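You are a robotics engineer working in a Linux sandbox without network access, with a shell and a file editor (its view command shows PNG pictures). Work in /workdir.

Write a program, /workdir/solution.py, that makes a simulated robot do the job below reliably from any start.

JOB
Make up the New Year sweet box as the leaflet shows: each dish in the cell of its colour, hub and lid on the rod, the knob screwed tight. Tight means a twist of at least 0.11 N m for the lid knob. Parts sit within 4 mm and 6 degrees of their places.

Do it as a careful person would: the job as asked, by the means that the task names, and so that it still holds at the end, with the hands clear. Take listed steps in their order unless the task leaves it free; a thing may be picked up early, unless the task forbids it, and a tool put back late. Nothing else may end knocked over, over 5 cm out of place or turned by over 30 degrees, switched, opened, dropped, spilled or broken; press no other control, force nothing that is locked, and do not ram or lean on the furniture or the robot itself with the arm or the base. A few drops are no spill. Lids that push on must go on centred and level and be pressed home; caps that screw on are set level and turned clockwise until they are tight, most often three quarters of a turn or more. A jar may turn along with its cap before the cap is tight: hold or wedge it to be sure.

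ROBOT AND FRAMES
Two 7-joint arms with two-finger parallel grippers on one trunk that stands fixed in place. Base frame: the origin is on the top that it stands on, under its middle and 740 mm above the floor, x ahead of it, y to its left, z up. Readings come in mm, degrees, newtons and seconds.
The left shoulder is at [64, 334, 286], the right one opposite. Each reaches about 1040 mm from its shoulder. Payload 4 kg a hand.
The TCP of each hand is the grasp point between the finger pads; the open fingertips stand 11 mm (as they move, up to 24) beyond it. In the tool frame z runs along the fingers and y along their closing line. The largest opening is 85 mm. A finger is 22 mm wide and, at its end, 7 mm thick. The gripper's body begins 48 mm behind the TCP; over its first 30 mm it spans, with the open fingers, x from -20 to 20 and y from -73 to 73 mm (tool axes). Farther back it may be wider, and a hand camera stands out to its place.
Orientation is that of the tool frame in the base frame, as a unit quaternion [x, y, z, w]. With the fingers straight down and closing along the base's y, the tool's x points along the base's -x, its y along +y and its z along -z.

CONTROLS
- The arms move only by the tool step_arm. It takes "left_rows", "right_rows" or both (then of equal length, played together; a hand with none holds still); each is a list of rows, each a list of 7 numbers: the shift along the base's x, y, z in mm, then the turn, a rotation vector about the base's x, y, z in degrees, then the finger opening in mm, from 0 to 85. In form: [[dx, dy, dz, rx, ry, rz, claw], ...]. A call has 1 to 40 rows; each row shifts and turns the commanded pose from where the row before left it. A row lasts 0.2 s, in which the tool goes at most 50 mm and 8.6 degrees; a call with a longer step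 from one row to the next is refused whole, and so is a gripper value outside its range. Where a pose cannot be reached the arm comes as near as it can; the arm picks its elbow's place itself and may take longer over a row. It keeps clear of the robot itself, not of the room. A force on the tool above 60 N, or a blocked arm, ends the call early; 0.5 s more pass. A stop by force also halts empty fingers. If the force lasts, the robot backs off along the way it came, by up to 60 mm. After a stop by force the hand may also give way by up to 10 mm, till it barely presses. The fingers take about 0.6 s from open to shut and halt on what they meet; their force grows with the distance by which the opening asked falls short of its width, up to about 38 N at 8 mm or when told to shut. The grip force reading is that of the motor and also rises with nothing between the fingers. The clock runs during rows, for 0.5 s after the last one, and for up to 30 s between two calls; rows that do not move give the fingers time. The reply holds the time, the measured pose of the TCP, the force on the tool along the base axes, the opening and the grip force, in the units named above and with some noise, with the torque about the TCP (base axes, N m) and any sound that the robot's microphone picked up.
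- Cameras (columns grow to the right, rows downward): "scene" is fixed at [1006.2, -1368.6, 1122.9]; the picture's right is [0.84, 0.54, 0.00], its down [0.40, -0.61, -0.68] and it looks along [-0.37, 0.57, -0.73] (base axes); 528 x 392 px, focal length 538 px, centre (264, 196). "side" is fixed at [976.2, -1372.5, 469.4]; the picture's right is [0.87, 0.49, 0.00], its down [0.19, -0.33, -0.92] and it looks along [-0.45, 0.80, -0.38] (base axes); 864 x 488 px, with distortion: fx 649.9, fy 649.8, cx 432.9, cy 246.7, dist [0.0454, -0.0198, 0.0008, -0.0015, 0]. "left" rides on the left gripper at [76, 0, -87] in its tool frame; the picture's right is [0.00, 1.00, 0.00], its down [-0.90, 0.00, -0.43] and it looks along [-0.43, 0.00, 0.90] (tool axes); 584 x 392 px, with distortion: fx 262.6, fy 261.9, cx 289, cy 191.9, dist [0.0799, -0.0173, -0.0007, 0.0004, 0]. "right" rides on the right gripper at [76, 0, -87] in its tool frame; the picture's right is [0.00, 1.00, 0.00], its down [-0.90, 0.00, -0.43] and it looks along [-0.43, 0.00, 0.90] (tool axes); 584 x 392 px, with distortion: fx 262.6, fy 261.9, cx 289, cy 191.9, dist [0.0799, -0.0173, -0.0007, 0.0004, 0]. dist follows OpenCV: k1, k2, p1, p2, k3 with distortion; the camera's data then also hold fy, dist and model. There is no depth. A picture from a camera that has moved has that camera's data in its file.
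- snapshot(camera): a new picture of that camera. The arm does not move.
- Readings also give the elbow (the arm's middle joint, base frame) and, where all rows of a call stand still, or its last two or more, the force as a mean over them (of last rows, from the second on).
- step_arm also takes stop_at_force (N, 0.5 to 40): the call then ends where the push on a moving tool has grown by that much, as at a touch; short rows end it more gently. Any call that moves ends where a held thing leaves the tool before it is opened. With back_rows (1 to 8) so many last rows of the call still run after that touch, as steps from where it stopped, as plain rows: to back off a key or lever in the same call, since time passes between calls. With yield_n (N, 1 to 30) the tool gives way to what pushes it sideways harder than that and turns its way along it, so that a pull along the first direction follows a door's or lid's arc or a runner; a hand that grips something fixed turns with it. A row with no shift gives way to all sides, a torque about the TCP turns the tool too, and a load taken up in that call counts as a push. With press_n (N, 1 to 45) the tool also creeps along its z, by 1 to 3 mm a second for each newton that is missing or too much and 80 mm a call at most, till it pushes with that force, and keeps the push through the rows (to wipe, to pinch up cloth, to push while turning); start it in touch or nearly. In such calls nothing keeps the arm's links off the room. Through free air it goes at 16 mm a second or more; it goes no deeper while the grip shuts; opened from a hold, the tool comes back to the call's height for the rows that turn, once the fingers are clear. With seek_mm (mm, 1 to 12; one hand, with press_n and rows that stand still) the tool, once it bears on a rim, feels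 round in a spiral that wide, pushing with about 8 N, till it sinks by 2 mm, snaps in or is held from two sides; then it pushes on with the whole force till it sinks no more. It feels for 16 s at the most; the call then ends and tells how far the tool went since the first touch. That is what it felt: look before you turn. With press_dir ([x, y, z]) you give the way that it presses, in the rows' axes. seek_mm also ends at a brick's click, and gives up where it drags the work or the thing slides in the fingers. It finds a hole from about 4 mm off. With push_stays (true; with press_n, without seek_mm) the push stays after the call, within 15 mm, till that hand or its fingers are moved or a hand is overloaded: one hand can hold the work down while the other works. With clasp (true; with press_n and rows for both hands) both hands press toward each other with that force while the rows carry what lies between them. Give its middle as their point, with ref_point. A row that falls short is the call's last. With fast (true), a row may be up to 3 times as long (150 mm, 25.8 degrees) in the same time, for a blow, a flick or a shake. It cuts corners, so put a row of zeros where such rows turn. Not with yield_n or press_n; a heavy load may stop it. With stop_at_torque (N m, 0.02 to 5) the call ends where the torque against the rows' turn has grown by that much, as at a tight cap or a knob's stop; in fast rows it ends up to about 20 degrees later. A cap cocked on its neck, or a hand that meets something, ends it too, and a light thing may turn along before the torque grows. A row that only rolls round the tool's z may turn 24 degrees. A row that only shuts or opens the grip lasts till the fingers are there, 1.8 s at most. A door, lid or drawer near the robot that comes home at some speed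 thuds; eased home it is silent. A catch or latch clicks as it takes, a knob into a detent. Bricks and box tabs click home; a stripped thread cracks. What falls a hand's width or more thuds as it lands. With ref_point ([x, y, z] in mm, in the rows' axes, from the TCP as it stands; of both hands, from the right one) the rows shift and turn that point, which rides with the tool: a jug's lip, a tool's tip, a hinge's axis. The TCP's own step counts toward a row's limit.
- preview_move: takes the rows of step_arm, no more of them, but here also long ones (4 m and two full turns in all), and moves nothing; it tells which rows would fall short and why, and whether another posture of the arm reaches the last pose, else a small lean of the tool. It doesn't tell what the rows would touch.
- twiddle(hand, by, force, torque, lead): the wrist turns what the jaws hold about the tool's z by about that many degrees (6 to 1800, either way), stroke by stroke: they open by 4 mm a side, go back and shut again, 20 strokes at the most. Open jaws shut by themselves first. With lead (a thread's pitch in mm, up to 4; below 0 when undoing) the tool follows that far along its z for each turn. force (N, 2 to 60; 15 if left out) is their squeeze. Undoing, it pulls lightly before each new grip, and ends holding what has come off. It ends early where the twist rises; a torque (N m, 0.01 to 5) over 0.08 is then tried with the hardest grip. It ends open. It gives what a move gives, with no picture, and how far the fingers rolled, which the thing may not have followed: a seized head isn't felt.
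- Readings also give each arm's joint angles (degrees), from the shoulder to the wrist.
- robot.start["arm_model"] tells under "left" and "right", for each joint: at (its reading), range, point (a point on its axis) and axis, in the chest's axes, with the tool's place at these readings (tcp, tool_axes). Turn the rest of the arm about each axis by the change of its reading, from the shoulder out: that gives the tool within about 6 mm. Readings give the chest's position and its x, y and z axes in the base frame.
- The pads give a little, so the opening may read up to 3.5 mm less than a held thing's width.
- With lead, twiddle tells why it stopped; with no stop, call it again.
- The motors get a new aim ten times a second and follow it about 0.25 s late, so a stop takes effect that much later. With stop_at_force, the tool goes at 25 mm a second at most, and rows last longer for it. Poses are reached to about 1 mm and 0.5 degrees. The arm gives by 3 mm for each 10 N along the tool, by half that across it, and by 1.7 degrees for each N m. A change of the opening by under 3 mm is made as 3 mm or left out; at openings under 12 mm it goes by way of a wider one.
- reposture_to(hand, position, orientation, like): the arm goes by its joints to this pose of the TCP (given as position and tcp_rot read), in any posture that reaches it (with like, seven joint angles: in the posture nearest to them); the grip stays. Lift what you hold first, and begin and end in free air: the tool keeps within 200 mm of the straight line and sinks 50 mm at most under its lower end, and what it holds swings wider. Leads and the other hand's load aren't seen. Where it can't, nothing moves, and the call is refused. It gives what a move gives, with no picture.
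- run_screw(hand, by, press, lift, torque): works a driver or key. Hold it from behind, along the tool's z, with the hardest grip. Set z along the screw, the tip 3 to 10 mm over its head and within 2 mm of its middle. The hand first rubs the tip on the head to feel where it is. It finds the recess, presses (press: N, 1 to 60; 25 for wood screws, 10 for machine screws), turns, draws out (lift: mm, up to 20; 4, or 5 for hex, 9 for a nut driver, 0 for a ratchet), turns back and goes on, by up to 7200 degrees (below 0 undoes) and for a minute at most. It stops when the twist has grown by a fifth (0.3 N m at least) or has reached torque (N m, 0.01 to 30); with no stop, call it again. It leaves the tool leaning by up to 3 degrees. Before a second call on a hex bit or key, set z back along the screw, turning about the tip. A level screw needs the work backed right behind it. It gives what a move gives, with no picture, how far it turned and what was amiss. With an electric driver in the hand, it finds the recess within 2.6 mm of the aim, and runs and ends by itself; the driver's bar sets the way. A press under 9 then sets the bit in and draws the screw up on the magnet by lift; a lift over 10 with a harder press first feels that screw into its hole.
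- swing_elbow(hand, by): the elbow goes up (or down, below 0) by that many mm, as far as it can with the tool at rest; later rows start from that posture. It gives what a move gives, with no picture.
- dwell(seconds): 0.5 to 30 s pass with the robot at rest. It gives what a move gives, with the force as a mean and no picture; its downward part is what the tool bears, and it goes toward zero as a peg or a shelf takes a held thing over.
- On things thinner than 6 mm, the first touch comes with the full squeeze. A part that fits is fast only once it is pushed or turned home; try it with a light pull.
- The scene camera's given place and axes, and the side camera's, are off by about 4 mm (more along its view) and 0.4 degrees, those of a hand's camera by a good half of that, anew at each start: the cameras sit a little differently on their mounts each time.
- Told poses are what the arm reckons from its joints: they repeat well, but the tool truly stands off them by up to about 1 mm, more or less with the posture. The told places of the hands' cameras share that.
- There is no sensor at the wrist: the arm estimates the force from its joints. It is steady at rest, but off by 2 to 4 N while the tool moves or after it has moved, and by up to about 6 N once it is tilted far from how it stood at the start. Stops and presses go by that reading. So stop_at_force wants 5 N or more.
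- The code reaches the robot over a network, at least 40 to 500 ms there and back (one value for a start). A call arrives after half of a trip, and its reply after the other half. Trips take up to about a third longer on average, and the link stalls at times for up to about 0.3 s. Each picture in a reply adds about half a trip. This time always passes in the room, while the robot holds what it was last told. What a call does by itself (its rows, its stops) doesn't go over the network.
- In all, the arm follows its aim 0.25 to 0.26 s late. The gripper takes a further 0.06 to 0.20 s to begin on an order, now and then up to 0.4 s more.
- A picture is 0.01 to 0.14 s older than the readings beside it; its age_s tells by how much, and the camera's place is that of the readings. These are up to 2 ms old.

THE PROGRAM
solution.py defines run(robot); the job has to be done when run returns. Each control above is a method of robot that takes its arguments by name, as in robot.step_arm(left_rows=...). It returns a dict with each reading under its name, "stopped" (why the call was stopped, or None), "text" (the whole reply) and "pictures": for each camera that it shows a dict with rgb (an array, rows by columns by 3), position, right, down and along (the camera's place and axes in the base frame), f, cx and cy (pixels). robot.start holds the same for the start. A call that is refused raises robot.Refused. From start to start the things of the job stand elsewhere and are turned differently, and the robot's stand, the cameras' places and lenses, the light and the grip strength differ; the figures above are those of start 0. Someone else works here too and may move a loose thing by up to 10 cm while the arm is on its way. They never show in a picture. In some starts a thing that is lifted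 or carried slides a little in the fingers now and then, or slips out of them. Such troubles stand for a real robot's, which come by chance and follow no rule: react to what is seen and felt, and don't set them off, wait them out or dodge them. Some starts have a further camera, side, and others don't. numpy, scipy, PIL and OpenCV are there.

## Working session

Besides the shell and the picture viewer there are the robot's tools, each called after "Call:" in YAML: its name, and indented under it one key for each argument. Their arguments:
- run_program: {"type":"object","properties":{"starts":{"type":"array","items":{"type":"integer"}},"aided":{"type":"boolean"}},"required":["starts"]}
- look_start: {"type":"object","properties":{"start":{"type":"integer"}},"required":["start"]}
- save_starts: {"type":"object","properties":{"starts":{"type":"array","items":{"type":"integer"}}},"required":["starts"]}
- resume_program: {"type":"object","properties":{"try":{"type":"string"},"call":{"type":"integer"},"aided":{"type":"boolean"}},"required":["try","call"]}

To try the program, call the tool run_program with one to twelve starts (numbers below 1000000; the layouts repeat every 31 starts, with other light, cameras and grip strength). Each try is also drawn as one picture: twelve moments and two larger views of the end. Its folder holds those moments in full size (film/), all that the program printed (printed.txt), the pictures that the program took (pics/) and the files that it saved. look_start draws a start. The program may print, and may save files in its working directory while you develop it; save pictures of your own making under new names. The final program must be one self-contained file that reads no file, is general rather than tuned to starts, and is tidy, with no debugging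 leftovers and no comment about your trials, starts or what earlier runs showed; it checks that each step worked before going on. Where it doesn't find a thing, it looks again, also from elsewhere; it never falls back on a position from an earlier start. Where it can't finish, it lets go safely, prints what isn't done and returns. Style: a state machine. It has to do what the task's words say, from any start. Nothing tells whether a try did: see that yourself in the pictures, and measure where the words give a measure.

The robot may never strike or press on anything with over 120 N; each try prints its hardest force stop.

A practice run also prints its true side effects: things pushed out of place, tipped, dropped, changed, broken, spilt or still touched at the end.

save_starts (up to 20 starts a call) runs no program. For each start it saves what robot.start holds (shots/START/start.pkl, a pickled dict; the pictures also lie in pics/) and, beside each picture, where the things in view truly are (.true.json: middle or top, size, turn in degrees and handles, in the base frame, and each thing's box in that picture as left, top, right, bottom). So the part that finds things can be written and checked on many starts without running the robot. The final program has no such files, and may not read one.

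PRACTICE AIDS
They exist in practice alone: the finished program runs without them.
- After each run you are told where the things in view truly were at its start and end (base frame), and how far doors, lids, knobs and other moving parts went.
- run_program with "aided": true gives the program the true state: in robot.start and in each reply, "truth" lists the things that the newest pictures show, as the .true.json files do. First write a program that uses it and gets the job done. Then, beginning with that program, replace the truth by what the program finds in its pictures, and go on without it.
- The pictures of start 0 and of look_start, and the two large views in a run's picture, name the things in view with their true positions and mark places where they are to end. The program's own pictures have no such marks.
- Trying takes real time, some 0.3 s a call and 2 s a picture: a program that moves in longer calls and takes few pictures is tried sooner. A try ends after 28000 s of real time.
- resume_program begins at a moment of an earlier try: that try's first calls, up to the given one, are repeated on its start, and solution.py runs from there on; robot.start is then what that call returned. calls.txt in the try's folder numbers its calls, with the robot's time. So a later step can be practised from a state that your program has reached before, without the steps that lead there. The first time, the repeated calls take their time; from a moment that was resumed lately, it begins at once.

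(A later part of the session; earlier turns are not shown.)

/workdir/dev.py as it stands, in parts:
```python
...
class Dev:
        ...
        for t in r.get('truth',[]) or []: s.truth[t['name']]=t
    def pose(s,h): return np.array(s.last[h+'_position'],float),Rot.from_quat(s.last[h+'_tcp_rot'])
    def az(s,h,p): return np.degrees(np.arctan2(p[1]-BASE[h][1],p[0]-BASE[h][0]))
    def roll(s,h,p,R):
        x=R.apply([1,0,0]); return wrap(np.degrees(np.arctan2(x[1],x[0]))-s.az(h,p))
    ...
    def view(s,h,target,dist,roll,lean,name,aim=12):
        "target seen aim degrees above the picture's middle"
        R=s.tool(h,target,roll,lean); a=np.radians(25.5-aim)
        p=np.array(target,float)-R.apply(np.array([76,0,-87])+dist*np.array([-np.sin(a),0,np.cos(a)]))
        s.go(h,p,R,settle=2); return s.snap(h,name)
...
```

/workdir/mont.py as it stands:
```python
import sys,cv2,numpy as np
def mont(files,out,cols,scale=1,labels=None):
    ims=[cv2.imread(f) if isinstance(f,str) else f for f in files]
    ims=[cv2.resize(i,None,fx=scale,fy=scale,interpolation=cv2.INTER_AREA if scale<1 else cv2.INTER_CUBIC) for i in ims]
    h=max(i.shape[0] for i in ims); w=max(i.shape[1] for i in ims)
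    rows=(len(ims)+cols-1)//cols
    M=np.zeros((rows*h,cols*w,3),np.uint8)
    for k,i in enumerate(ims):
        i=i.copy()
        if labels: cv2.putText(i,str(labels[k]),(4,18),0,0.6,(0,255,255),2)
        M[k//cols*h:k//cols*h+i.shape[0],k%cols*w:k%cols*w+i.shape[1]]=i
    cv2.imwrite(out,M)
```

Call:
run_program:
  starts: [19]

```text
start 19: the program ran to its end; ended at 25 s after 27 calls; force stops 0; side effects: none; picture: runs/011_start19/film.png
truly, at the start (base frame, mm): red date dish middle [336.0, -133.0, 32.0], turned 178.0 degrees; melon seed dish middle [439.0, -402.0, 29.0], turned -153.0 degrees; green raisin dish middle [98.0, -160.0, 24.0], turned -24.0 degrees; kumquat dish middle [436.0, -133.0, 32.0], turned -172.0 degrees; peanut dish middle [336.0, -329.0, 32.0], turned 174.0 degrees; lotus seed dish middle [236.0, -133.0, 32.0], turned 170.0 degrees; dried plum dish middle [436.0, -231.0, 32.0], turned 173.0 degrees; haw candy dish middle [190.0, -373.0, 32.0], turned -17.0 degrees; centre hub middle [520.0, -22.0, 29.0], turned 15.0 degrees; sweet box lid middle [277.0, 315.0, 28.0], turned -72.0 degrees; lid knob middle [457.0, 338.0, 19.0], turned -129.0 degrees; round sweet box middle [320.0, 36.0, 50.0], turned 90.0 degrees; sweet box board middle [335.0, 16.0, 4.0], turned 90.0 degrees; bag tray middle [195.0, -575.0, 22.0], turned 90.0 degrees
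truly, at the end (base frame, mm): red date dish middle [336.0, -133.0, 32.0], turned 178.0 degrees; melon seed dish middle [439.0, -402.0, 29.0], turned -153.0 degrees; green raisin dish middle [98.0, -160.0, 24.0], turned -24.0 degrees; kumquat dish middle [436.0, -133.0, 32.0], turned -172.0 degrees; peanut dish middle [336.0, -329.0, 32.0], turned 174.0 degrees; lotus seed dish middle [236.0, -133.0, 32.0], turned 170.0 degrees; dried plum dish middle [436.0, -231.0, 32.0], turned 173.0 degrees; haw candy dish middle [190.0, -373.0, 32.0], turned -17.0 degrees; centre hub middle [520.0, -22.0, 29.0], turned 15.0 degrees; sweet box lid middle [277.0, 315.0, 28.0], turned -72.0 degrees; lid knob middle [457.0, 338.0, 19.0], turned -129.0 degrees; round sweet box middle [320.0, 36.0, 50.0], turned 90.0 degrees; sweet box board middle [335.0, 16.0, 4.0], turned 90.0 degrees; sesame paste jar middle [285.0, 570.0, 33.0], turned 94.0 degrees; chilli paste jar middle [295.0, 670.0, 37.0], turned 86.0 degrees; spice box middle [405.0, 567.0, 35.0], turned 87.0 degrees
0.4, 0.8] T [0.04, -0.21, -0.02] gap 85.3 0.0 q [61, 4, 19, 104, -2, 72, 2] None
go err [-0.2  0.8 -0.3] [-0.1 -0.2 -0.1] 17.2 [229.8, -19.2, 259.7] F [-0.7, -1.3, 0.5] T [0.26, -0.04, -0.06] gap 85.3 0.2 q [73, 15, 22, 100, -12, 75, -31] None
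go err [ 0.3  0.2 -0.2] [-0.   0.1 -0.1] 19.7 [300.3, -99.8, 299.8] F [-0.8, 0.8, 0.2] T [-0.04, 0.09, -0.02] gap 85.3 0.1 q [64, 4, 23, 104, -2, 72, 2] None
([98, -160, 60], 0) {'stopped': None, 'right hand would fall short': 'row 2 (row 2: joint 4 at its end (1 is at the shoulder); short by 71.0 mm and 0.0 degrees; no clear posture reaches the last pose from here; it does with the tool turned by [-13.0, -8.0, 0.0] degrees about the base axes)', 'pictures': {}} right hand would fall short: row 2 (row 2: joint 4 at its end (1 is at the shoulder); short by 71.0 mm and 0.0 degrees; no clear posture reaches the last pose from here; it does with the tool turned by [-13.0, -8.0, 0.0] degrees about the base axes)
([98, -160, 60], -15)  every row is in reach
([98, -160, 60], -30)  every row is in reach
([98, -160, 60], -40)  every row is in reach
([170, -230, 60], 0) {'stopped': None, 'right hand would fall short': 'row 1, 2 (row 1: joint 4 at its end (1 is at the shoulder); short by 9.0 mm and 0.0 degrees; no clear posture reaches the last pose from here; it does with the tool turned by [-10.0, 11.0, 0.0] degrees about the base axes)', 'pictures': {}} right hand would fall short: row 1, 2 (row 1: joint 4 at its end (1 is at the shoulder); short by 9.0 mm and 0.0 degrees; no clear posture reaches the last pose from here; it does with the tool turned by [-10.0, 11.0, 0.0] degrees about the base axes)
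([170, -230, 60], -15)  every row is in reach
([170, -230, 60], -30)  every row is in reach
([170, -230, 60], -40)  every row is in reach
([60, -80, 60], 0) {'stopped': None, 'every row is in reach': '', 'pictures': {}} every row is in reach
([60, -80, 60], -15)  every row is in reach
([60, -80, 60], -30)  every row is in reach
([60, -80, 60], -40)  right hand would fall short: row 2 (row 2: the arm would meet the robot's body; short by 68.0 mm and 0.0 degrees; no clear posture reaches the last pose from here; it does with the tool turned by [0.0, 12.0, -10.0] degrees about the base axes)
([200, -100, 60], 0) {'stopped': None, 'every row is in reach': '', 'pictures': {}} every row is in reach
([200, -100, 60], -15)  every row is in reach
([200, -100, 60], -30)  every row is in reach
([200, -100, 60], -40)  every row is in reach
```

```bash
cd /workdir; R=$(ls runs | tail -1); cat runs/$R/printed.txt | cut -c1-420;  python3 -c "
from mont import *;from pk import *
R='$R'
mont([IM(R,n) for n in ('a','b','sc')]+[IM(R,'s0')[:392,250:834]],'v/a.png',2,1.2)
"
```

```text
go err [-0.3  0.4  0.5] [-0.1 -0.1  0. ] 1.6 [399.7, 170.4, 400.5] F [-1.5, 0.1, -1.4] T [-0.02, -0.34, 0.02] gap 85.3 0.0 q [0, 10, -31, 80, 5, 92, 149] None
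go err [ 0.4 -0.6 -0.2] [ 0.2 -0.2 -0.1] 4.6 [330.4, 469.4, 399.8] F [-0.6, 0.4, -1.2] T [-0.08, -0.19, 0.02] gap 85.3 0.2 q [-30, -2, -2, 91, 0, 90, 155] None
go err [-0.5 -0.3  0.5] [-0.1 -0.1  0.1] 6.2 [229.5, 574.7, 400.5] F [-1.5, 0.9, -0.4] T [-0.05, -0.32, 0.04] gap 85.3 0.0 q [-42, -3, 13, 92, 0, 91, 154] None
go err [-0.7  1.   0. ] [ 0.  -0.3  0.1] 8.7 [399.3, -249.0, 300.0] F [-0.6, -0.2, 1.2] T [-0.02, -0.01, 0.02] gap 85.3 0.1 q [56, 8, 49, 102, -6, 73, -132] None
go err [-0.1  0.5 -0.6] [-0.2  0.2  0.3] 13.9 [299.9, -99.5, 299.4] F [-1.1, -0.4, 0.8] T [0.04, -0.21, -0.02] gap 85.3 0.0 q [61, 4, 19, 104, -2, 72, 2] None
go err [-0.2  0.8 -0.3] [-0.1 -0.2 -0.1] 17.2 [229.8, -19.2, 259.7] F [-0.7, -1.3, 0.5] T [0.26, -0.04, -0.06] gap 85.3 0.2 q [73, 15, 22, 100, -12, 75, -31] None
go err [ 0.3  0.2 -0.2] [-0.   0.1 -0.1] 19.7 [300.3, -99.8, 299.8] F [-0.8, 0.8, 0.2] T [-0.04, 0.09, -0.02] gap 85.3 0.1 q [64, 4, 23, 104, -2, 72, 2] None
([98, -160, 60], 0) {'stopped': None, 'right hand would fall short': 'row 2 (row 2: joint 4 at its end (1 is at the shoulder); short by 71.0 mm and 0.0 degrees; no clear posture reaches the last pose from here; it does with the tool turned by [-13.0, -8.0, 0.0] degrees about the base axes)', 'pictures': {}} right hand would fall short: row 2 (row 2: joint 4 at its end (1 is at the shoulder); short by 71.0 mm and 0.0 
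([98, -160, 60], -15)  every row is in reach
([98, -160, 60], -30)  every row is in reach
([98, -160, 60], -40)  every row is in reach
([170, -230, 60], 0) {'stopped': None, 'right hand would fall short': 'row 1, 2 (row 1: joint 4 at its end (1 is at the shoulder); short by 9.0 mm and 0.0 degrees; no clear posture reaches the last pose from here; it does with the tool turned by [-10.0, 11.0, 0.0] degrees about the base axes)', 'pictures': {}} right hand would fall short: row 1, 2 (row 1: joint 4 at its end (1 is at the shoulder); short by 9.0 mm and
([170, -230, 60], -15)  every row is in reach
([170, -230, 60], -30)  every row is in reach
([170, -230, 60], -40)  every row is in reach
([60, -80, 60], 0) {'stopped': None, 'every row is in reach': '', 'pictures': {}} every row is in reach
([60, -80, 60], -15)  every row is in reach
([60, -80, 60], -30)  every row is in reach
([60, -80, 60], -40)  right hand would fall short: row 2 (row 2: the arm would meet the robot's body; short by 68.0 mm and 0.0 degrees; no clear posture reaches the last pose from here; it does with the tool turned by [0.0, 12.0, -10.0] degrees about the base axes)
([200, -100, 60], 0) {'stopped': None, 'every row is in reach': '', 'pictures': {}} every row is in reach
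([200, -100, 60], -15)  every row is in reach
([200, -100, 60], -30)  every row is in reach
([200, -100, 60], -40)  every row is in reach
```

View /workdir/v/b.png

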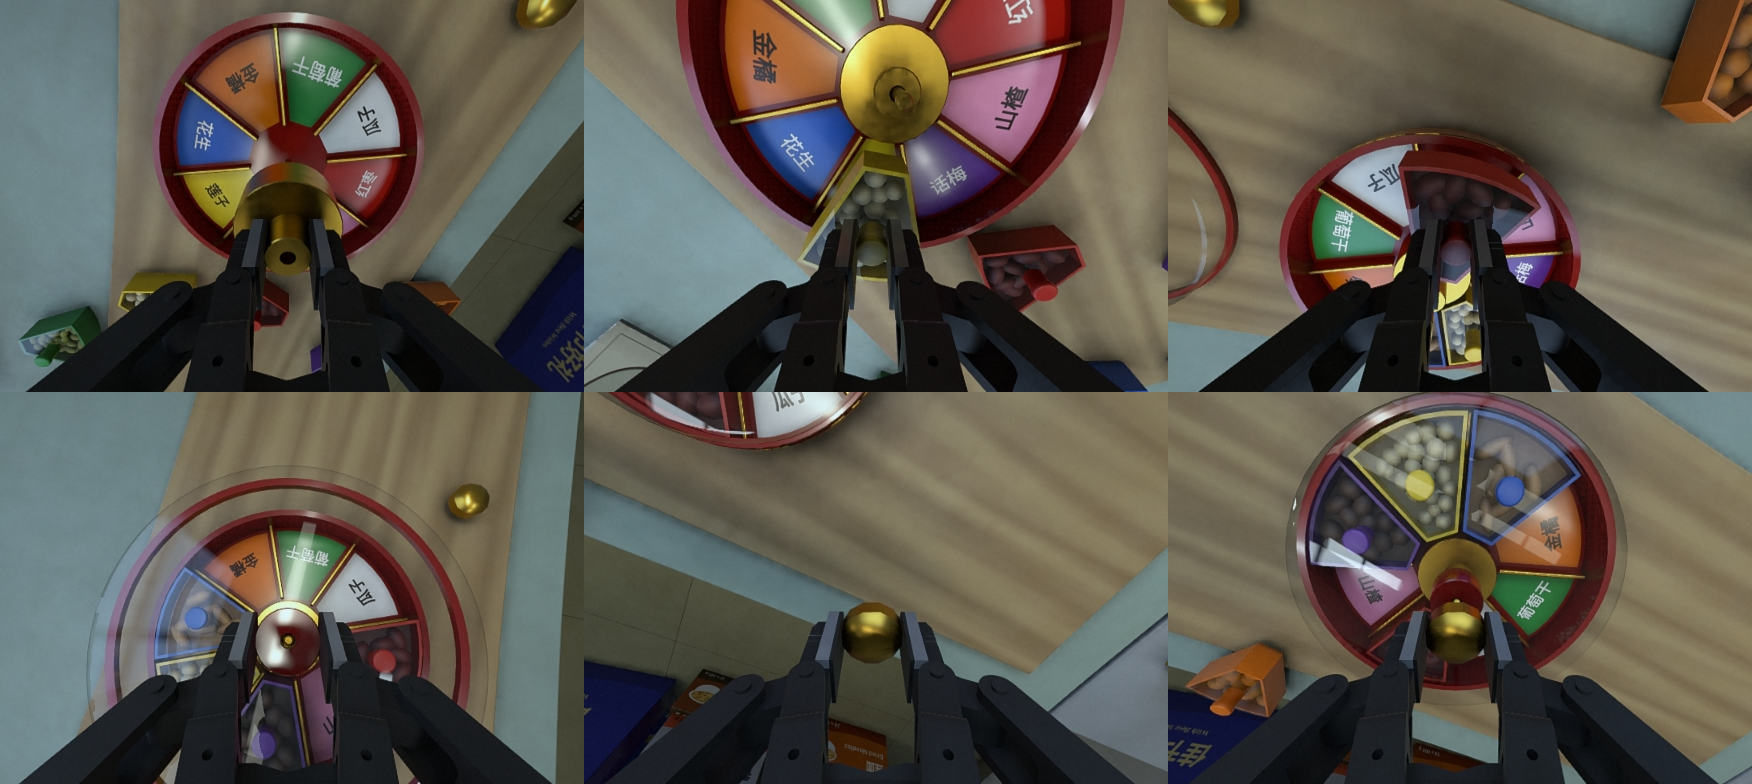

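View /workdir/v/a.png

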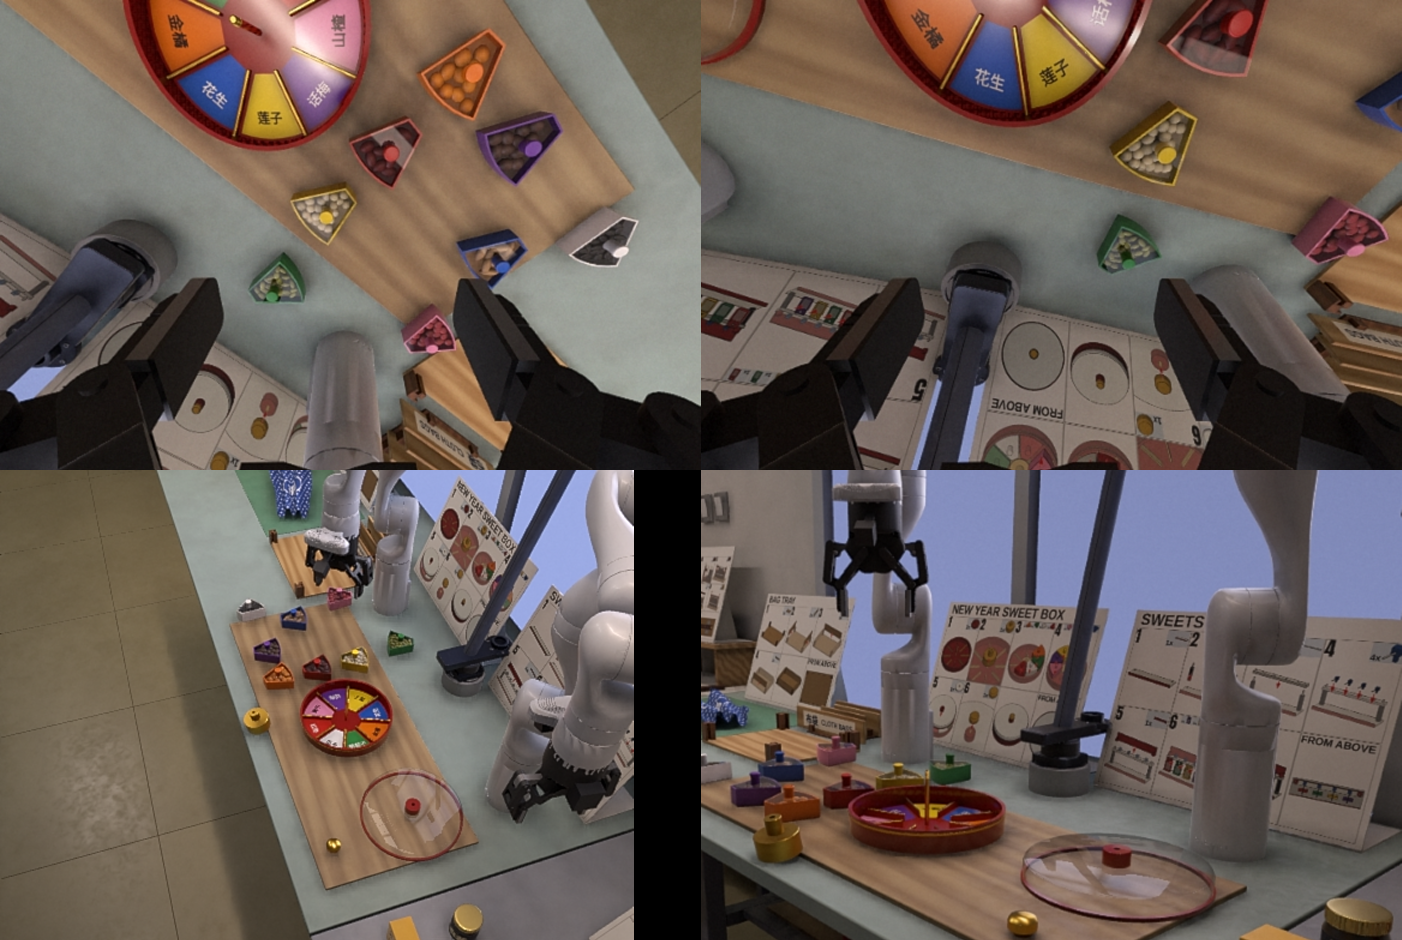

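```bash
mkdir -p /workdir/src; cd /workdir; cat > src/1_geometry.py <<'E'
"""Makes up the New Year sweet box: hub, eight dishes, lid and knob, in the leaflet's order.

Every part is found by matching a model of its edges to the pictures, taken by its stem, measured
again in the hand, set down by touch and checked from above. Lengths are mm, angles degrees, and a
pose is a 4 x 4 matrix in the base frame.
"""
from dataclasses import dataclass
from enum import Enum, auto

import cv2
import numpy as np
from scipy.ndimage import maximum_filter
from scipy.optimize import least_squares, linear_sum_assignment
from scipy.spatial.transform import Rotation

UP = np.array([0.0, 0.0, 1.0])


# ---------------------------------------------------------------------------------------- geometry

def pose_of(position=(0, 0, 0), turn=(0, 0, 0)):
    """A pose from a position and a rotation vector or matrix."""
    turn = np.array(turn, float)
    pose = np.eye(4)
    pose[:3, :3] = turn if turn.ndim == 2 else cv2.Rodrigues(np.radians(turn))[0]
    pose[:3, 3] = position
    return pose


def upright(position, yaw=0.0):
    return pose_of(position, (0, 0, yaw))


def inverse(pose):
    return pose_of(-pose[:3, :3].T @ pose[:3, 3], pose[:3, :3].T)


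def carry_points(pose, points):
    return np.asarray(points, float) @ pose[:3, :3].T + pose[:3, 3]


def shifted(pose, shift):
    return pose_of(shift) @ pose


def nudged(pose, step, pivot):
    """The pose turned about a pivot and shifted; step is (shift, rotation vector) in base axes."""
    return pose_of(pivot + step[:3], step[3:]) @ shifted(pose, -pivot)


def turn_between(first, second):
    return Rotation.from_matrix(second[:3, :3] @ first[:3, :3].T).as_rotvec(degrees=True)


def distance(first, second):
    return float(np.linalg.norm(first[:3, 3] - second[:3, 3]))


def angle_between(first, second):
    return float(np.degrees(np.arccos(np.clip(first @ second, -1, 1))))


def tilt_of(pose):
    return angle_between(pose[:3, 2], UP)


def bearing(vector):
    return float(np.degrees(np.arctan2(vector[1], vector[0])))


def heading(angle):
    return np.array([np.cos(np.radians(angle)), np.sin(np.radians(angle)), 0.0])


def wrapped(angle):
    return (angle + 180) % 360 - 180


def with_axis(pose, axis):
    """The pose turned the shortest way so that its z runs along the axis."""
    hinge = np.cross(pose[:3, 2], axis)
    turn = hinge / max(np.linalg.norm(hinge), 1e-9) * angle_between(pose[:3, 2], axis)
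    return nudged(pose, np.r_[0, 0, 0, turn], pose[:3, 3])


E
cat > src/2_shapes.py <<'E'
# ------------------------------------------------------------------------------------------ shapes
# An edge is a row of six numbers: a point and the direction in which the edge runs there.

def arc_edges(radius, z, count, span=360.0, centre_x=0.0):
    angles = np.radians(span * ((np.arange(count) + 0.5) / count - 0.5))
    cos, sin, zero = np.cos(angles), np.sin(angles), np.zeros(count)
    return np.c_[centre_x + radius * cos, radius * sin, zero + z, -sin, cos, zero]


def line_edges(start, end, count):
    start, run = np.array(start, float), np.subtract(end, start)
    shares = (np.arange(count)[:, None] + 1) / (count + 1)
    return np.c_[start + shares * run, np.tile(run / np.linalg.norm(run), (count, 1))]


def turned_edges(edges, yaw):
    turn = upright((0, 0, 0), yaw)
    return np.c_[carry_points(turn, edges[:, :3]), carry_points(turn, edges[:, 3:])]


def wedge(inner, outer, inset, z, apex_x=0.0, count=13):
    """Edges and corners (anticlockwise) of an eighth of a ring whose sides are set in."""
    half = np.radians(22.5)
    nose = (inner - inset / np.sin(half)) * np.tan(half)
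    span = half - np.arcsin(inset / outer)
    back = np.linspace(-span, span, 7)
    corners = np.vstack([[inner, nose], [inner, -nose], outer * np.c_[np.cos(back), np.sin(back)]])
    corners[:, 0] += apex_x
    sides = [line_edges([*corners[i], z], [*corners[j], z], n)
             for i, j, n in ((0, 1, count // 3), (1, 2, count), (0, -1, count))]
    return np.vstack(sides + [arc_edges(outer, z, count, 1.9 * np.degrees(span), apex_x)]), corners


def prism(corners, bottom, top):
    """A convex upright solid as rows of (outward normal, offset)."""
    run = np.roll(corners, -1, axis=0) - corners
    normals = np.c_[run[:, 1], -run[:, 0]] / np.linalg.norm(run, axis=1)[:, None]
    walls = np.c_[normals, np.zeros(len(run)), (normals * corners).sum(1)]
    return np.vstack([walls, [0, 0, 1, top], [0, 0, -1, -bottom]])


@dataclass(frozen=True)
class Stem:
    """The round piece by which a part is held, and the height that the fingertips keep above."""
    radius: float
    shoulder: float
    top: float


@dataclass(frozen=True, eq=False)
class Shape:
    """A thing's model; its origin is the foot of its stem's axis."""
    edges: np.ndarray
    plan: np.ndarray            # the edges by which it is told from straight above, all at one height
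    radius: float
    height: float
    symmetry: float = 0.0       # the turn after which it looks the same; 0 for a round thing
    rings: tuple = ()           # solids of revolution: inner radius, outer radius, bottom, top
    prisms: tuple = ()
    dome: tuple = ()            # half an ellipsoid: radius, bottom, top
    paint: np.ndarray = None    # points that have its colour
    stem: Stem = None

    def outline(self, eye):
        """All edges that an eye in the shape's own frame could see, with those of round faces."""
        edges = [self.edges]
        away = np.hypot(eye[0], eye[1])
        for inner, radius, bottom, top in self.rings:
            if inner == 0 and away > 1.5 * radius:
                for side in (-1, 1):
                    x, y, _ = radius * heading(bearing(eye) + side * np.degrees(np.arccos(radius / away)))
                    edges.append(line_edges((x, y, bottom), (x, y, top), 4))
        if self.dome:
            radius, bottom, top = self.dome
            axes = np.array([radius, radius, top - bottom])
            sight = (eye - bottom * UP) / axes
            across = heading(bearing(sight) + 90)
            over = np.cross(sight, across) / np.linalg.norm(sight)
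            angles = np.linspace(0.1, np.pi - 0.1, 16)[:, None]
            points = sight / (sight @ sight) + across * np.cos(angles) + over * np.sin(angles)
            runs = (over * np.cos(angles) - across * np.sin(angles)) * axes
            edges.append(np.c_[points * axes + bottom * UP, runs / np.linalg.norm(runs, axis=1)[:, None]])
        return np.vstack(edges)

    def hides(self, points, eye, skin=0.3):
        """Which points the shape hides from the eye, all in its own frame."""
        hidden = np.zeros(len(points), bool)
        rays = eye - points + 1e-9
        for inner, outer, bottom, top in self.rings:
            cuts = (np.array([[bottom + skin], [top - skin]]) - points[:, 2]) / rays[:, 2]
            enter, leave = cuts.min(0).clip(0, 1), cuts.max(0).clip(0, 1)
            nearest = -(points[:, :2] * rays[:, :2]).sum(1) / (rays[:, :2] ** 2).sum(1)
            near, first, last = (np.hypot(*(points[:, :2] + share[:, None] * rays[:, :2]).T)
                                 for share in (nearest.clip(enter, leave), enter, leave))
            hidden |= (leave > enter) & (near < outer - skin) & (np.maximum(first, last) > inner + skin)
        for faces in self.prisms:
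            slopes = rays @ faces[:, :3].T
            cuts = (faces[:, 3] - skin - points @ faces[:, :3].T) / slopes
            enter = np.where(slopes < 0, cuts, 0).max(1).clip(0, 1)
            hidden |= enter < np.where(slopes > 0, cuts, 1).min(1).clip(0, 1)
        return hidden


CELL_RADIUS = 66.8      # from the rod to the stem of a dish in its cell
TRAY_FLOOR, TRAY_RIM, ROD_TOP = 6.0, 34.0, 84.0


def make_dish():
    rim, corners = wedge(31.8, 100, 1.9, 29, -CELL_RADIUS)
    middle = wedge(32.9, 98.9, 3.0, 29, -CELL_RADIUS)[0]
    edges = [rim, wedge(34, 97.8, 4.1, 29, -CELL_RADIUS)[0], wedge(31.8, 100, 1.9, 3, -CELL_RADIUS)[0],
             arc_edges(7.7, 46.4, 16)]
    edges += [line_edges((*corners[i], 3), (*corners[i], 29), 4) for i in (0, 1, 2, -1)]
    paint = [middle, wedge(31.8, 100, 1.9, 17, -CELL_RADIUS)[0], arc_edges(4, 46.6, 10), arc_edges(7.4, 38, 12)]
    return Shape(np.vstack(edges), middle, 46, 47, 360, rings=((0, 7.4, 30, 46.4),),
                 prisms=(prism(corners, 3, 29),), paint=np.vstack(paint)[:, :3], stem=Stem(7.7, 29.5, 46.5))


def make_hub():
    top = arc_edges(28.6, 28, 40)
    edges = [top, arc_edges(28.6, 0, 40), arc_edges(10.8, 28, 16), arc_edges(10.8, 49.2, 20), arc_edges(3.6, 49.2, 10)]
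    return Shape(np.vstack(edges), top, 29, 49, rings=((0, 28.6, 0, 28), (0, 10.8, 28, 49.2)),
                 paint=np.vstack([arc_edges(20, 28, 24), arc_edges(28.6, 14, 24)])[:, :3], stem=Stem(11, 28, 49))


def make_lid():
    edges = [arc_edges(radius, z, 48) for radius in (101.8, 106.8) for z in (0, 4.9)]
    edges += [arc_edges(15.7, 22.2, 24), arc_edges(15.7, 39.7, 24), arc_edges(3.5, 39.7, 12)]
    return Shape(np.vstack(edges), arc_edges(104.3, 3, 90), 107, 40,
                 rings=((101.8, 106.8, 0, 4.9), (0, 15.7, 22.2, 39.7)),
                 paint=np.vstack([arc_edges(104.3, 4.9, 30), arc_edges(10, 39.7, 15)])[:, :3], stem=Stem(15.5, 22, 40))


def make_knob():
    edges = [arc_edges(14.6, 6, 28), arc_edges(14.6, 16, 28)]
    return Shape(np.vstack(edges), arc_edges(15, 12, 24), 15, 22, rings=((0, 14.6, 6, 16),), dome=(14.6, 16, 22.3),
                 paint=np.vstack([arc_edges(9, 20.8, 12), arc_edges(14.6, 11, 16)])[:, :3], stem=Stem(14.8, 2, 16))


def make_tray():
    patch = wedge(35, 99, 4.5, 6.3, count=7)[0]
    bead = [turned_edges(line_edges((38, side, 15.7), (100, side, 15.7), 6), 22.5) for side in (-1, 1)]
    wall = carry_points(upright((0, 0, 0), 22.5), [(36, -1, 0), (102, -1, 0), (102, 1, 0), (36, 1, 0)])
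    yaws = range(0, 360, 45)
    edges = [turned_edges(np.vstack([patch] + bead), yaw) for yaw in yaws]
    edges += [arc_edges(107, 33.8, 72), arc_edges(101.9, 33.8, 72)]
    walls = tuple(prism(carry_points(upright((0, 0, 0), yaw), wall)[:, :2], 0, 15.7) for yaw in yaws)
    return Shape(np.vstack(edges), np.vstack([turned_edges(patch, yaw) for yaw in yaws]), 107, TRAY_RIM, 45,
                 rings=((101.9, 107, 0, 33.8),), prisms=walls)


MAT_HALF, MAT_TOP = np.array([400.0, 165.0]), 8.0


def make_mat():
    corners = [(x * MAT_HALF[0], y * MAT_HALF[1], 0) for x, y in ((-1, -1), (1, -1), (1, 1), (-1, 1))]
    edges = np.vstack([line_edges(corners[i - 1], corners[i], 90 if i % 2 else 50) for i in range(4)])
    return Shape(edges, edges, float(np.hypot(*MAT_HALF)), 0, 180)


DISH, HUB, LID, KNOB, TRAY, MAT = make_dish(), make_hub(), make_lid(), make_knob(), make_tray(), make_mat()


E
cat > src/3_vision.py <<'E'
# ------------------------------------------------------------------------------------------ vision

def fingertip(gap):
    """How far the fingertips stand beyond the TCP at this opening."""
    return min(24.0, np.sqrt(57.1 ** 2 - (gap / 2 - 4.9) ** 2) - 32)


class Picture:
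    """One picture with its camera; for a hand's camera also the tool's pose and opening."""

    def __init__(self, shot, tool=None, gap=85.0, mount=np.eye(4)):
        self.rgb = np.asarray(shot["rgb"], np.float32)
        self.smooth = cv2.GaussianBlur(self.rgb, (0, 0), 0.6)
        axes = Rotation.from_matrix(np.c_[shot["right"], shot["down"], shot["along"]])
        self.told = pose_of(shot["position"], axes.as_matrix())
        self.focal = np.array([shot["f"], shot.get("fy", shot["f"])])
        self.centre = np.array([shot["cx"], shot["cy"]]) - 0.5
        self.lens = np.array(shot.get("dist", np.zeros(5)), float)
        self.tool, self.gap = tool, gap
        self.set_mount(mount)

    def set_mount(self, mount):
        """Takes the camera's true pose to be the told one times mount, and masks the fingers."""
        self.pose = self.told @ mount
        self.eye, self.from_base = self.pose[:3, 3], inverse(self.pose)
        self.free = np.zeros(self.rgb.shape[:2], np.uint8)
        self.free[3:-3, 3:-3] = 1
        if self.tool is None:
            return
        tip, pad = fingertip(self.gap), self.gap / 2
        finger = [(12, pad - 1.5, tip + 2), (12, pad + 9.5, tip + 2), (15, pad - 1.5, tip - 42), (15, pad + 22, tip - 42)]
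        link = [(15, pad - 1.5, tip - 38), (19, pad + 35, tip - 42), (19, pad - 1.5, -62), (19, 75, -62)]
        palm = [(30, 0, -58), (30, 50, -58), (30, 0, -75), (30, 50, -75)]
        for section in (finger, link, palm):
            for side in (-1, 1):
                corners = [(front * x, side * y, z) for x, y, z in section for front in (-1, 1)]
                pixels = self.pixels(carry_points(self.tool, corners)).round().astype(np.int32)
                cv2.fillConvexPoly(self.free, cv2.convexHull(pixels), 0)

    def lens_pixels(self, local):
        x, y = (local[:, :2] / np.maximum(local[:, 2:], 1)).clip(-20, 20).T
        k1, k2, p1, p2, k3 = self.lens
        square = np.minimum(x * x + y * y, 2.5)
        bulge = 1 + square * (k1 + square * (k2 + square * k3))
        bent = np.c_[x * bulge + 2 * p1 * x * y + p2 * (square + 2 * x * x),
                     y * bulge + 2 * p2 * x * y + p1 * (square + 2 * y * y)]
        return self.centre + self.focal * bent

    def pixels(self, points):
        return self.lens_pixels(carry_points(self.from_base, points))

    def shows(self, pixels):
        columns, rows = pixels.round().astype(int).T
        height, width = self.free.shape
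        return self.free[rows.clip(0, height - 1), columns.clip(0, width - 1)] > 0

    def sample(self, pixels):
        return cv2.remap(self.smooth, pixels.astype(np.float32), None, cv2.INTER_LINEAR, borderMode=cv2.BORDER_REPLICATE)

    def unhidden(self, points, bodies):
        """Which points are in view, given the (shape, pose) pairs that may stand before them."""
        seen = self.shows(self.pixels(points))
        for shape, pose in bodies:
            local = inverse(pose)
            seen &= ~shape.hides(carry_points(local, points), carry_points(local, self.eye))
        return seen

    def edges_of(self, shape, pose, others=()):
        """The shape's edges that are in view, in the shape's frame."""
        edges = shape.outline(carry_points(inverse(pose), self.eye))
        return edges[self.unhidden(carry_points(pose, edges[:, :3]), [(shape, pose), *others])]

    def colours(self, points, bodies):
        seen = points[self.unhidden(points, bodies)]
        return self.sample(self.pixels(seen)[None])[0] if len(seen) else np.zeros((0, 3))

    def edge_offsets(self, pixels, normals, spread):
        """For each pixel the way along its normal to the likeliest edge, and that edge's weight."""
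        steps = np.arange(-np.ceil(2.5 * spread) - 1.5, np.ceil(2.5 * spread) + 1.6, 0.5)
        lines = pixels[:, None] + steps[None, :, None] * normals[:, None]
        sideways = 1.2 * normals[:, None, ::-1] * (1, -1)
        profile = (self.sample(lines - sideways) + self.sample(lines) + self.sample(lines + sideways)) / 3
        slope = np.linalg.norm(profile[:, 2:] - profile[:, :-2], axis=2)
        before, here, after = slope[:, :-2], slope[:, 1:-1], slope[:, 2:]
        contrast = here / (profile[:, 2:-2].max(2) + 40)
        strength = contrast ** 2 / (contrast ** 2 + 0.03 ** 2) * ((here > before) & (here >= after))
        best = (strength * contrast ** 0.25 * np.exp(-0.5 * (steps[2:-2] / spread) ** 2)).argmax(1)
        at = np.arange(len(pixels)), best
        fine = 0.25 * (before[at] - after[at]) / np.minimum(before[at] - 2 * here[at] + after[at], -1e-3)
        return steps[2:-2][best] + fine.clip(-0.5, 0.5), strength[at]


@dataclass
class Match:
    """A fitted pose, the share of its edges in view that the pictures bear out, and their number."""
    pose: np.ndarray
    quality: float
    count: int
    merit: float


def edge_equations(picture, edges, pose, pivot, spread):
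    """Offsets and weights of the edges in a picture, and how a step of the pose changes the offsets."""
    points = carry_points(pose, edges[:, :3])
    local = carry_points(picture.from_base, points)
    pixels = picture.lens_pixels(local)
    runs = picture.pixels(points + 0.1 * edges[:, 3:] @ pose[:3, :3].T) - pixels
    normals = runs[:, ::-1] * (-1, 1) / np.maximum(np.linalg.norm(runs, axis=1), 1e-9)[:, None]
    offsets, weights = picture.edge_offsets(pixels, normals, spread)
    slopes = np.c_[normals, -(normals * local[:, :2]).sum(1) / local[:, 2]] * picture.focal[0] / local[:, 2:]
    slopes = slopes @ picture.pose[:3, :3].T
    return offsets, weights, np.c_[slopes, np.radians(np.cross(points - pivot, slopes))]


def refine(pictures, shape, start, expected, leeway, others=(), spreads=(4, 3, 2, 1.5, 1, 0.8, 0.8)):
    """Draws a pose onto the pictures' edges. leeway (mm and degrees, base axes) ties it to expected."""
    pose, middle = start, shape.height / 2 * UP
    tie = np.asarray(leeway, float) ** -2
    for index, spread in enumerate((*spreads, 0.8)):
        if index % 3 == 0 or index == len(spreads):
            views = [(picture, picture.edges_of(shape, pose, others)) for picture in pictures]
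            views = [view for view in views if len(view[1])]
            if not views:
                return Match(start, 0.0, 0, 0.0)
        pivot = carry_points(pose, middle)
        parts = [edge_equations(picture, edges, pose, pivot, spread) for picture, edges in views]
        offsets, weights, slopes = (np.concatenate(column) for column in zip(*parts))
        strayed = np.r_[pivot - carry_points(expected, middle), turn_between(expected, pose)]
        if index < len(spreads):
            trust = weights / (1 + (offsets / (0.6 * spread)) ** 2) / spread ** 2
            step = np.linalg.solve(slopes.T @ (slopes * trust[:, None]) + np.diag(tie),
                                   slopes.T @ (trust * offsets) - tie * strayed)
            pose = nudged(pose, step, pivot)
    support = float((weights * np.exp(-0.5 * (offsets / 0.6) ** 2)).sum())
    merit = (support - 0.25 * float(tie @ strayed ** 2)) / (len(offsets) + 12)
    return Match(pose, support / len(offsets), len(offsets), merit)


def fit(pictures, shape, guesses, leeway, others=(), tries=6):
    """The best match from the guessed poses and from starts scattered round them."""
    scatter = np.random.default_rng(0)
    middle = shape.height / 2 * UP
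    best, tied_to = None, None
    for guess in guesses:
        match = refine(pictures, shape, guess, guess, leeway, others)
        if best is None or match.merit > best.merit:
            best, tied_to = match, guess
    for index in range(tries):
        origin, share = (best.pose, 0.35) if index % 2 else (tied_to, 0.7)
        start = nudged(origin, share * scatter.normal(size=6) * leeway, carry_points(origin, middle))
        spreads = (2, 1.5, 1.5, 1, 0.8, 0.8) if index % 2 else (4, 3, 2, 1.5, 1, 0.8, 0.8)
        match = refine(pictures, shape, start, tied_to, leeway, others, spreads)
        if match.merit > best.merit:
            best = match
    return best


class PlanView:
    """A picture laid flat onto a level square of the room."""

    def __init__(self, picture, centre, half, z, grain):
        ticks = np.arange(-half, half + grain, grain)
        x, y = np.meshgrid(centre[0] + ticks, centre[1] + ticks)
        self.points, self.grain = np.dstack([x, y, np.full_like(x, z)]), grain
        pixels = picture.pixels(self.points.reshape(-1, 3))
        self.valid = cv2.erode(picture.shows(pixels).reshape(x.shape).astype(np.uint8), None).astype(np.float32)
        self.rgb = picture.sample(pixels.reshape(*x.shape, 2))

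    def edge_field(self):
        """Each place's edge as the cosine and sine of twice its direction, scaled by its clearness."""
        rgb = cv2.GaussianBlur(self.rgb, (0, 0), 0.6)
        along_x, along_y = (cv2.Sobel(rgb, cv2.CV_32F, *order) / 8 for order in ((1, 0), (0, 1)))
        field = np.dstack([(along_x ** 2 - along_y ** 2).sum(2), 2 * (along_x * along_y).sum(2)])
        field = cv2.GaussianBlur(field / (rgb.max(2)[..., None] + 40) ** 2, (0, 0), 0.8)
        return field * (self.valid / (np.linalg.norm(field, axis=2) + 0.025 ** 2))[..., None]

    def peaks(self, scores, apart, least, most):
        tops = (scores == maximum_filter(scores, 2 * int(apart / self.grain) + 1)) & (scores > least)
        return sorted(zip(*np.nonzero(tops)), key=lambda at: -scores[at])[:most]

    def likenesses(self, shape, least, most):
        """Upright poses, best first, at which the shape's plan meets edges, each with its score."""
        field = self.edge_field()
        reach = int(shape.radius / self.grain) + 4
        scores, yaws = np.full(self.valid.shape, -1.0), np.zeros(self.valid.shape)
        for yaw in np.arange(0, shape.symmetry or 1, min(7.5, np.degrees(3 * self.grain / shape.radius))):
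            edges = turned_edges(shape.plan, yaw)
            columns, rows = (edges[:, :2] / self.grain + reach).round().astype(int).T
            stencil = np.zeros((2 * reach + 1, 2 * reach + 1, 2), np.float32)
            np.add.at(stencil, (rows, columns), np.c_[edges[:, 4] ** 2 - edges[:, 3] ** 2, -2 * edges[:, 3] * edges[:, 4]])
            score = sum(cv2.filter2D(field[..., i], -1, stencil[..., i], borderType=cv2.BORDER_CONSTANT) for i in (0, 1))
            yaws[score / len(edges) > scores] = yaw
            scores = np.maximum(scores, score / len(edges))
        return [(upright(self.points[at] - shape.plan[0, 2] * UP, yaws[at]), float(scores[at]))
                for at in self.peaks(scores, min(shape.radius, 50) / 2, least, most)]

    def colour_wheels(self, most):
        """Places, best first, round which a disc of the tray's size holds many strong hues."""
        hue, saturation, value = cv2.split(cv2.cvtColor(self.rgb, cv2.COLOR_RGB2HSV))
        strong = (saturation > 0.3) * (value > 25) * self.valid
        size = 2 * int(95 / self.grain) + 1
        disc = cv2.getStructuringElement(cv2.MORPH_ELLIPSE, (size, size)).astype(np.float32)
        scores = 0
        for middle in range(0, 360, 20):
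            share = cv2.filter2D(strong * (1 - abs(wrapped(hue - middle)) / 20).clip(0), -1, disc / disc.sum())
            scores = scores + np.sqrt(share.clip(0, 0.08))
        return [self.points[at] for at in self.peaks(cv2.GaussianBlur(scores, (0, 0), 10 / self.grain), 80, 1.0, most)]


def tint_of(colours, white):
    """Hue and saturation as one vector, from the more saturated half of the colours, as glare pales."""
    hue, saturation, _ = cv2.cvtColor((colours / white).astype(np.float32)[None], cv2.COLOR_RGB2HSV)[0].T
    vectors = saturation[:, None] * np.c_[np.cos(np.radians(hue)), np.sin(np.radians(hue))]
    return np.median(vectors[saturation >= np.median(saturation)], axis=0)


E
cat > build.sh <<'E'
#!/bin/sh
cd /workdir; cat src/*.py > core.py
E
chmod +x build.sh; ./build.sh; cat > t1.py <<'E'
from core import *
import pickle,json,time,glob,sys
def truth(s):
    T={}
    for f in glob.glob(f'shots/{s}/pics/*.true.json'):
        for t in json.load(open(f))['things']: T[t['name']]=t
    return T
for s in sorted(int(x.split('/')[1]) for x in glob.glob('shots/*')):
    st=pickle.load(open(f'shots/{s}/start.pkl','rb')); T=truth(s%31)
    c=np.array(T.get('round sweet box',{'centre':[577,-605,0]})['centre'])[:2]
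    out=[]
    for cam in('scene','side'):
        if cam not in st['pictures']: continue
        t=time.time(); P=Picture(st['pictures'][cam]); V=PlanView(P,(300,0),1000,18,4)
        ws=V.colour_wheels(3); o=[]
        for w in ws:
            l=PlanView(P,w,170,14,2.5).likenesses(TRAY,0,1)
            m=fit([P],TRAY,[l[0][0]],(8,8,.5,.1,.1,4),tries=2) if l else None
            o.append('%d/%d %.2f %.2f'%(np.linalg.norm(w[:2]-c),np.linalg.norm(m.pose[:2,3]-c),l[0][1],m.merit) if l else '-')
        out.append(' | '.join(o))
    print(s,'   ||   '.join(out),round(time.time()-t,1))
E
python3 t1.py
```

```text
0 5/11 0.85 0.63 | 333/244 0.24 0.25 | 623/682 0.25 0.34   ||   1186/1153 0.14 0.26 | 364/285 0.29 0.29 | 25/3 0.53 0.61 0.5
1 21/2 0.87 0.60 | 641/704 0.25 0.33 | 390/362 0.23 0.26   ||   29/14 0.40 0.67 | 936/1000 0.19 0.30 | 216/123 0.21 0.32 0.5
2 4/21 0.85 0.65 | 626/578 0.25 0.36 | 312/198 0.26 0.30   ||   9/9 0.65 0.56 | 820/875 0.17 0.17 | 336/235 0.23 0.27 0.5
3 21/5 0.86 0.68 | 347/351 0.34 0.37 | 718/797 0.24 0.37   ||   1555/1470 0.16 0.30 | 281/150 0.22 0.30 | 18/34 0.38 0.62 0.5
4 25/9 0.90 0.69 | 367/346 0.30 0.36 | 682/756 0.27 0.35   ||   1113/1158 0.15 0.25 | 29/4 0.48 0.73 | 281/319 0.32 0.35 0.5
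5 15/3 0.88 0.59 | 550/476 0.25 0.31 | 311/409 0.31 0.23   ||   136/7 0.36 0.70 | 315/341 0.20 0.25 | 315/276 0.28 0.34 0.5
6 28/11 0.89 0.58 | 350/345 0.30 0.24 | 622/702 0.23 0.33   ||   21/5 0.40 0.66 | 1103/1069 0.11 0.37 | 330/315 0.25 0.28 0.5
7 13/8 0.77 0.71 | 705/782 0.21 0.39 | 325/252 0.26 0.33   ||   310/327 0.26 0.37 | 26/4 0.32 0.66 | 1609/1520 0.11 0.21 0.5
8 11/2 0.89 0.64 | 337/331 0.29 0.27 | 560/577 0.26 0.36   ||   352/430 0.25 0.34 | 15/6 0.37 0.71 | 1638/1594 0.16 0.10 0.5
9 809/841 0.21 0.39 | 22/6 0.74 0.70 | 843/855 0.23 0.41   ||   17/3 0.60 0.64 | 868/949 0.17 0.26 | 361/276 0.29 0.32 0.5
10 16/3 0.76 0.68 | 342/273 0.24 0.37 | 795/793 0.22 0.35   ||   1200/1155 0.12 0.29 | 18/1 0.57 0.63 | 353/278 0.37 0.28 0.5
11 17/10 0.76 0.72 | 311/252 0.27 0.34 | 775/724 0.18 0.30   ||   1298/1386 0.15 0.24 | 296/231 0.25 0.35 | 25/7 0.36 0.67 0.5
12 33/17 0.86 0.66 | 712/777 0.24 0.36 | 397/520 0.24 0.39   ||   1445/1473 0.10 0.37 | 9/6 0.42 0.71 | 267/340 0.28 0.27 0.5
13 5/11 0.81 0.65 | 738/803 0.18 0.36 | 345/311 0.22 0.29   ||   29/6 0.55 0.70 | 909/860 0.15 0.22 | 322/259 0.27 0.32 0.5
14 34/17 0.82 0.67 | 717/796 0.24 0.40 | 397/434 0.23 0.37   ||   1235/1135 0.15 0.37 | 109/2 0.44 0.71 | 381/370 0.20 0.27 0.5
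15 17/3 0.80 0.60 | 802/712 0.21 0.37 | 346/305 0.28 0.32   ||   1308/1236 0.13 0.28 | 381/334 0.23 0.27 | 74/61 0.34 0.36 0.5
16 20/10 0.64 0.69 | 784/823 0.17 0.28 | 383/332 0.25 0.31   ||   35/12 0.44 0.64 | 739/788 0.19 0.22 | 321/284 0.27 0.21 0.5
17 25/4 0.85 0.61 | 355/302 0.24 0.27 | 716/807 0.20 0.33   ||   1161/1103 0.15 0.10 | 22/7 0.37 0.60 | 358/280 0.27 0.30 0.5
18 7/21 0.68 0.61 | 327/304 0.32 0.30 | 783/857 0.20 0.30   ||   9/9 0.65 0.62 | 356/338 0.28 0.25 | 857/774 0.22 0.31 0.5
19 16/2 0.81 0.60 | 321/231 0.19 0.29 | 478/436 0.20 0.26   ||   302/276 0.25 0.32 | 32/1 0.33 0.64 | 230/230 0.25 0.24 0.5
20 9/7 0.79 0.69 | 799/888 0.21 0.38 | 292/245 0.24 0.29   ||   289/317 0.26 0.23 | 34/8 0.58 0.63 | 697/651 0.15 0.29 0.5
21 17/7 0.67 0.61 | 848/900 0.20 0.27 | 397/434 0.25 0.32   ||   1603/1689 0.12 0.22 | 113/4 0.28 0.65 | 298/184 0.20 0.31 0.5
22 13/2 0.89 0.67 | 624/601 0.25 0.34 | 280/321 0.31 0.30   ||   9/9 0.51 0.71 | 877/773 0.18 0.37 | 273/233 0.33 0.34 0.5
23 18/9 0.73 0.70 | 745/827 0.19 0.38 | 797/843 0.22 0.45   ||   230/313 0.28 0.31 | 1588/1663 0.12 0.23 | 21/58 0.34 0.31 0.5
24 21/4 0.90 0.60 | 374/465 0.23 0.25 | 634/530 0.27 0.36   ||   17/2 0.64 0.68 | 903/770 0.14 0.30 | 362/358 0.23 0.18 0.6
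25 3/14 0.89 0.66 | 666/706 0.28 0.34 | 334/334 0.32 0.33   ||   1382/1295 0.14 0.22 | 349/347 0.24 0.26 | 17/5 0.40 0.67 0.5
26 19/9 0.84 0.63 | 696/770 0.25 0.34 | 344/330 0.21 0.29   ||   21/3 0.55 0.69 | 612/650 0.20 0.26 | 334/342 0.28 0.20 0.5
27 11/15 0.81 0.64 | 650/658 0.22 0.23 | 254/236 0.29 0.32   ||   364/210 0.24 0.36 | 24/3 0.35 0.68 | 365/336 0.26 0.30 0.5
28 11/6 0.87 0.65 | 687/729 0.25 0.40 | 801/682 0.18 0.39   ||   25/2 0.57 0.62 | 964/842 0.14 0.35 | 318/272 0.30 0.29 0.6
29 12/14 0.78 0.59 | 324/259 0.31 0.32 | 687/781 0.21 0.33   ||   1077/1136 0.17 0.23 | 304/312 0.28 0.34 | 30/22 0.40 0.61 0.5
30 18/5 0.89 0.68 | 363/328 0.21 0.33 | 713/763 0.21 0.39   ||   1549/1459 0.14 0.31 | 332/265 0.25 0.30 | 5/15 0.40 0.61 0.5
```

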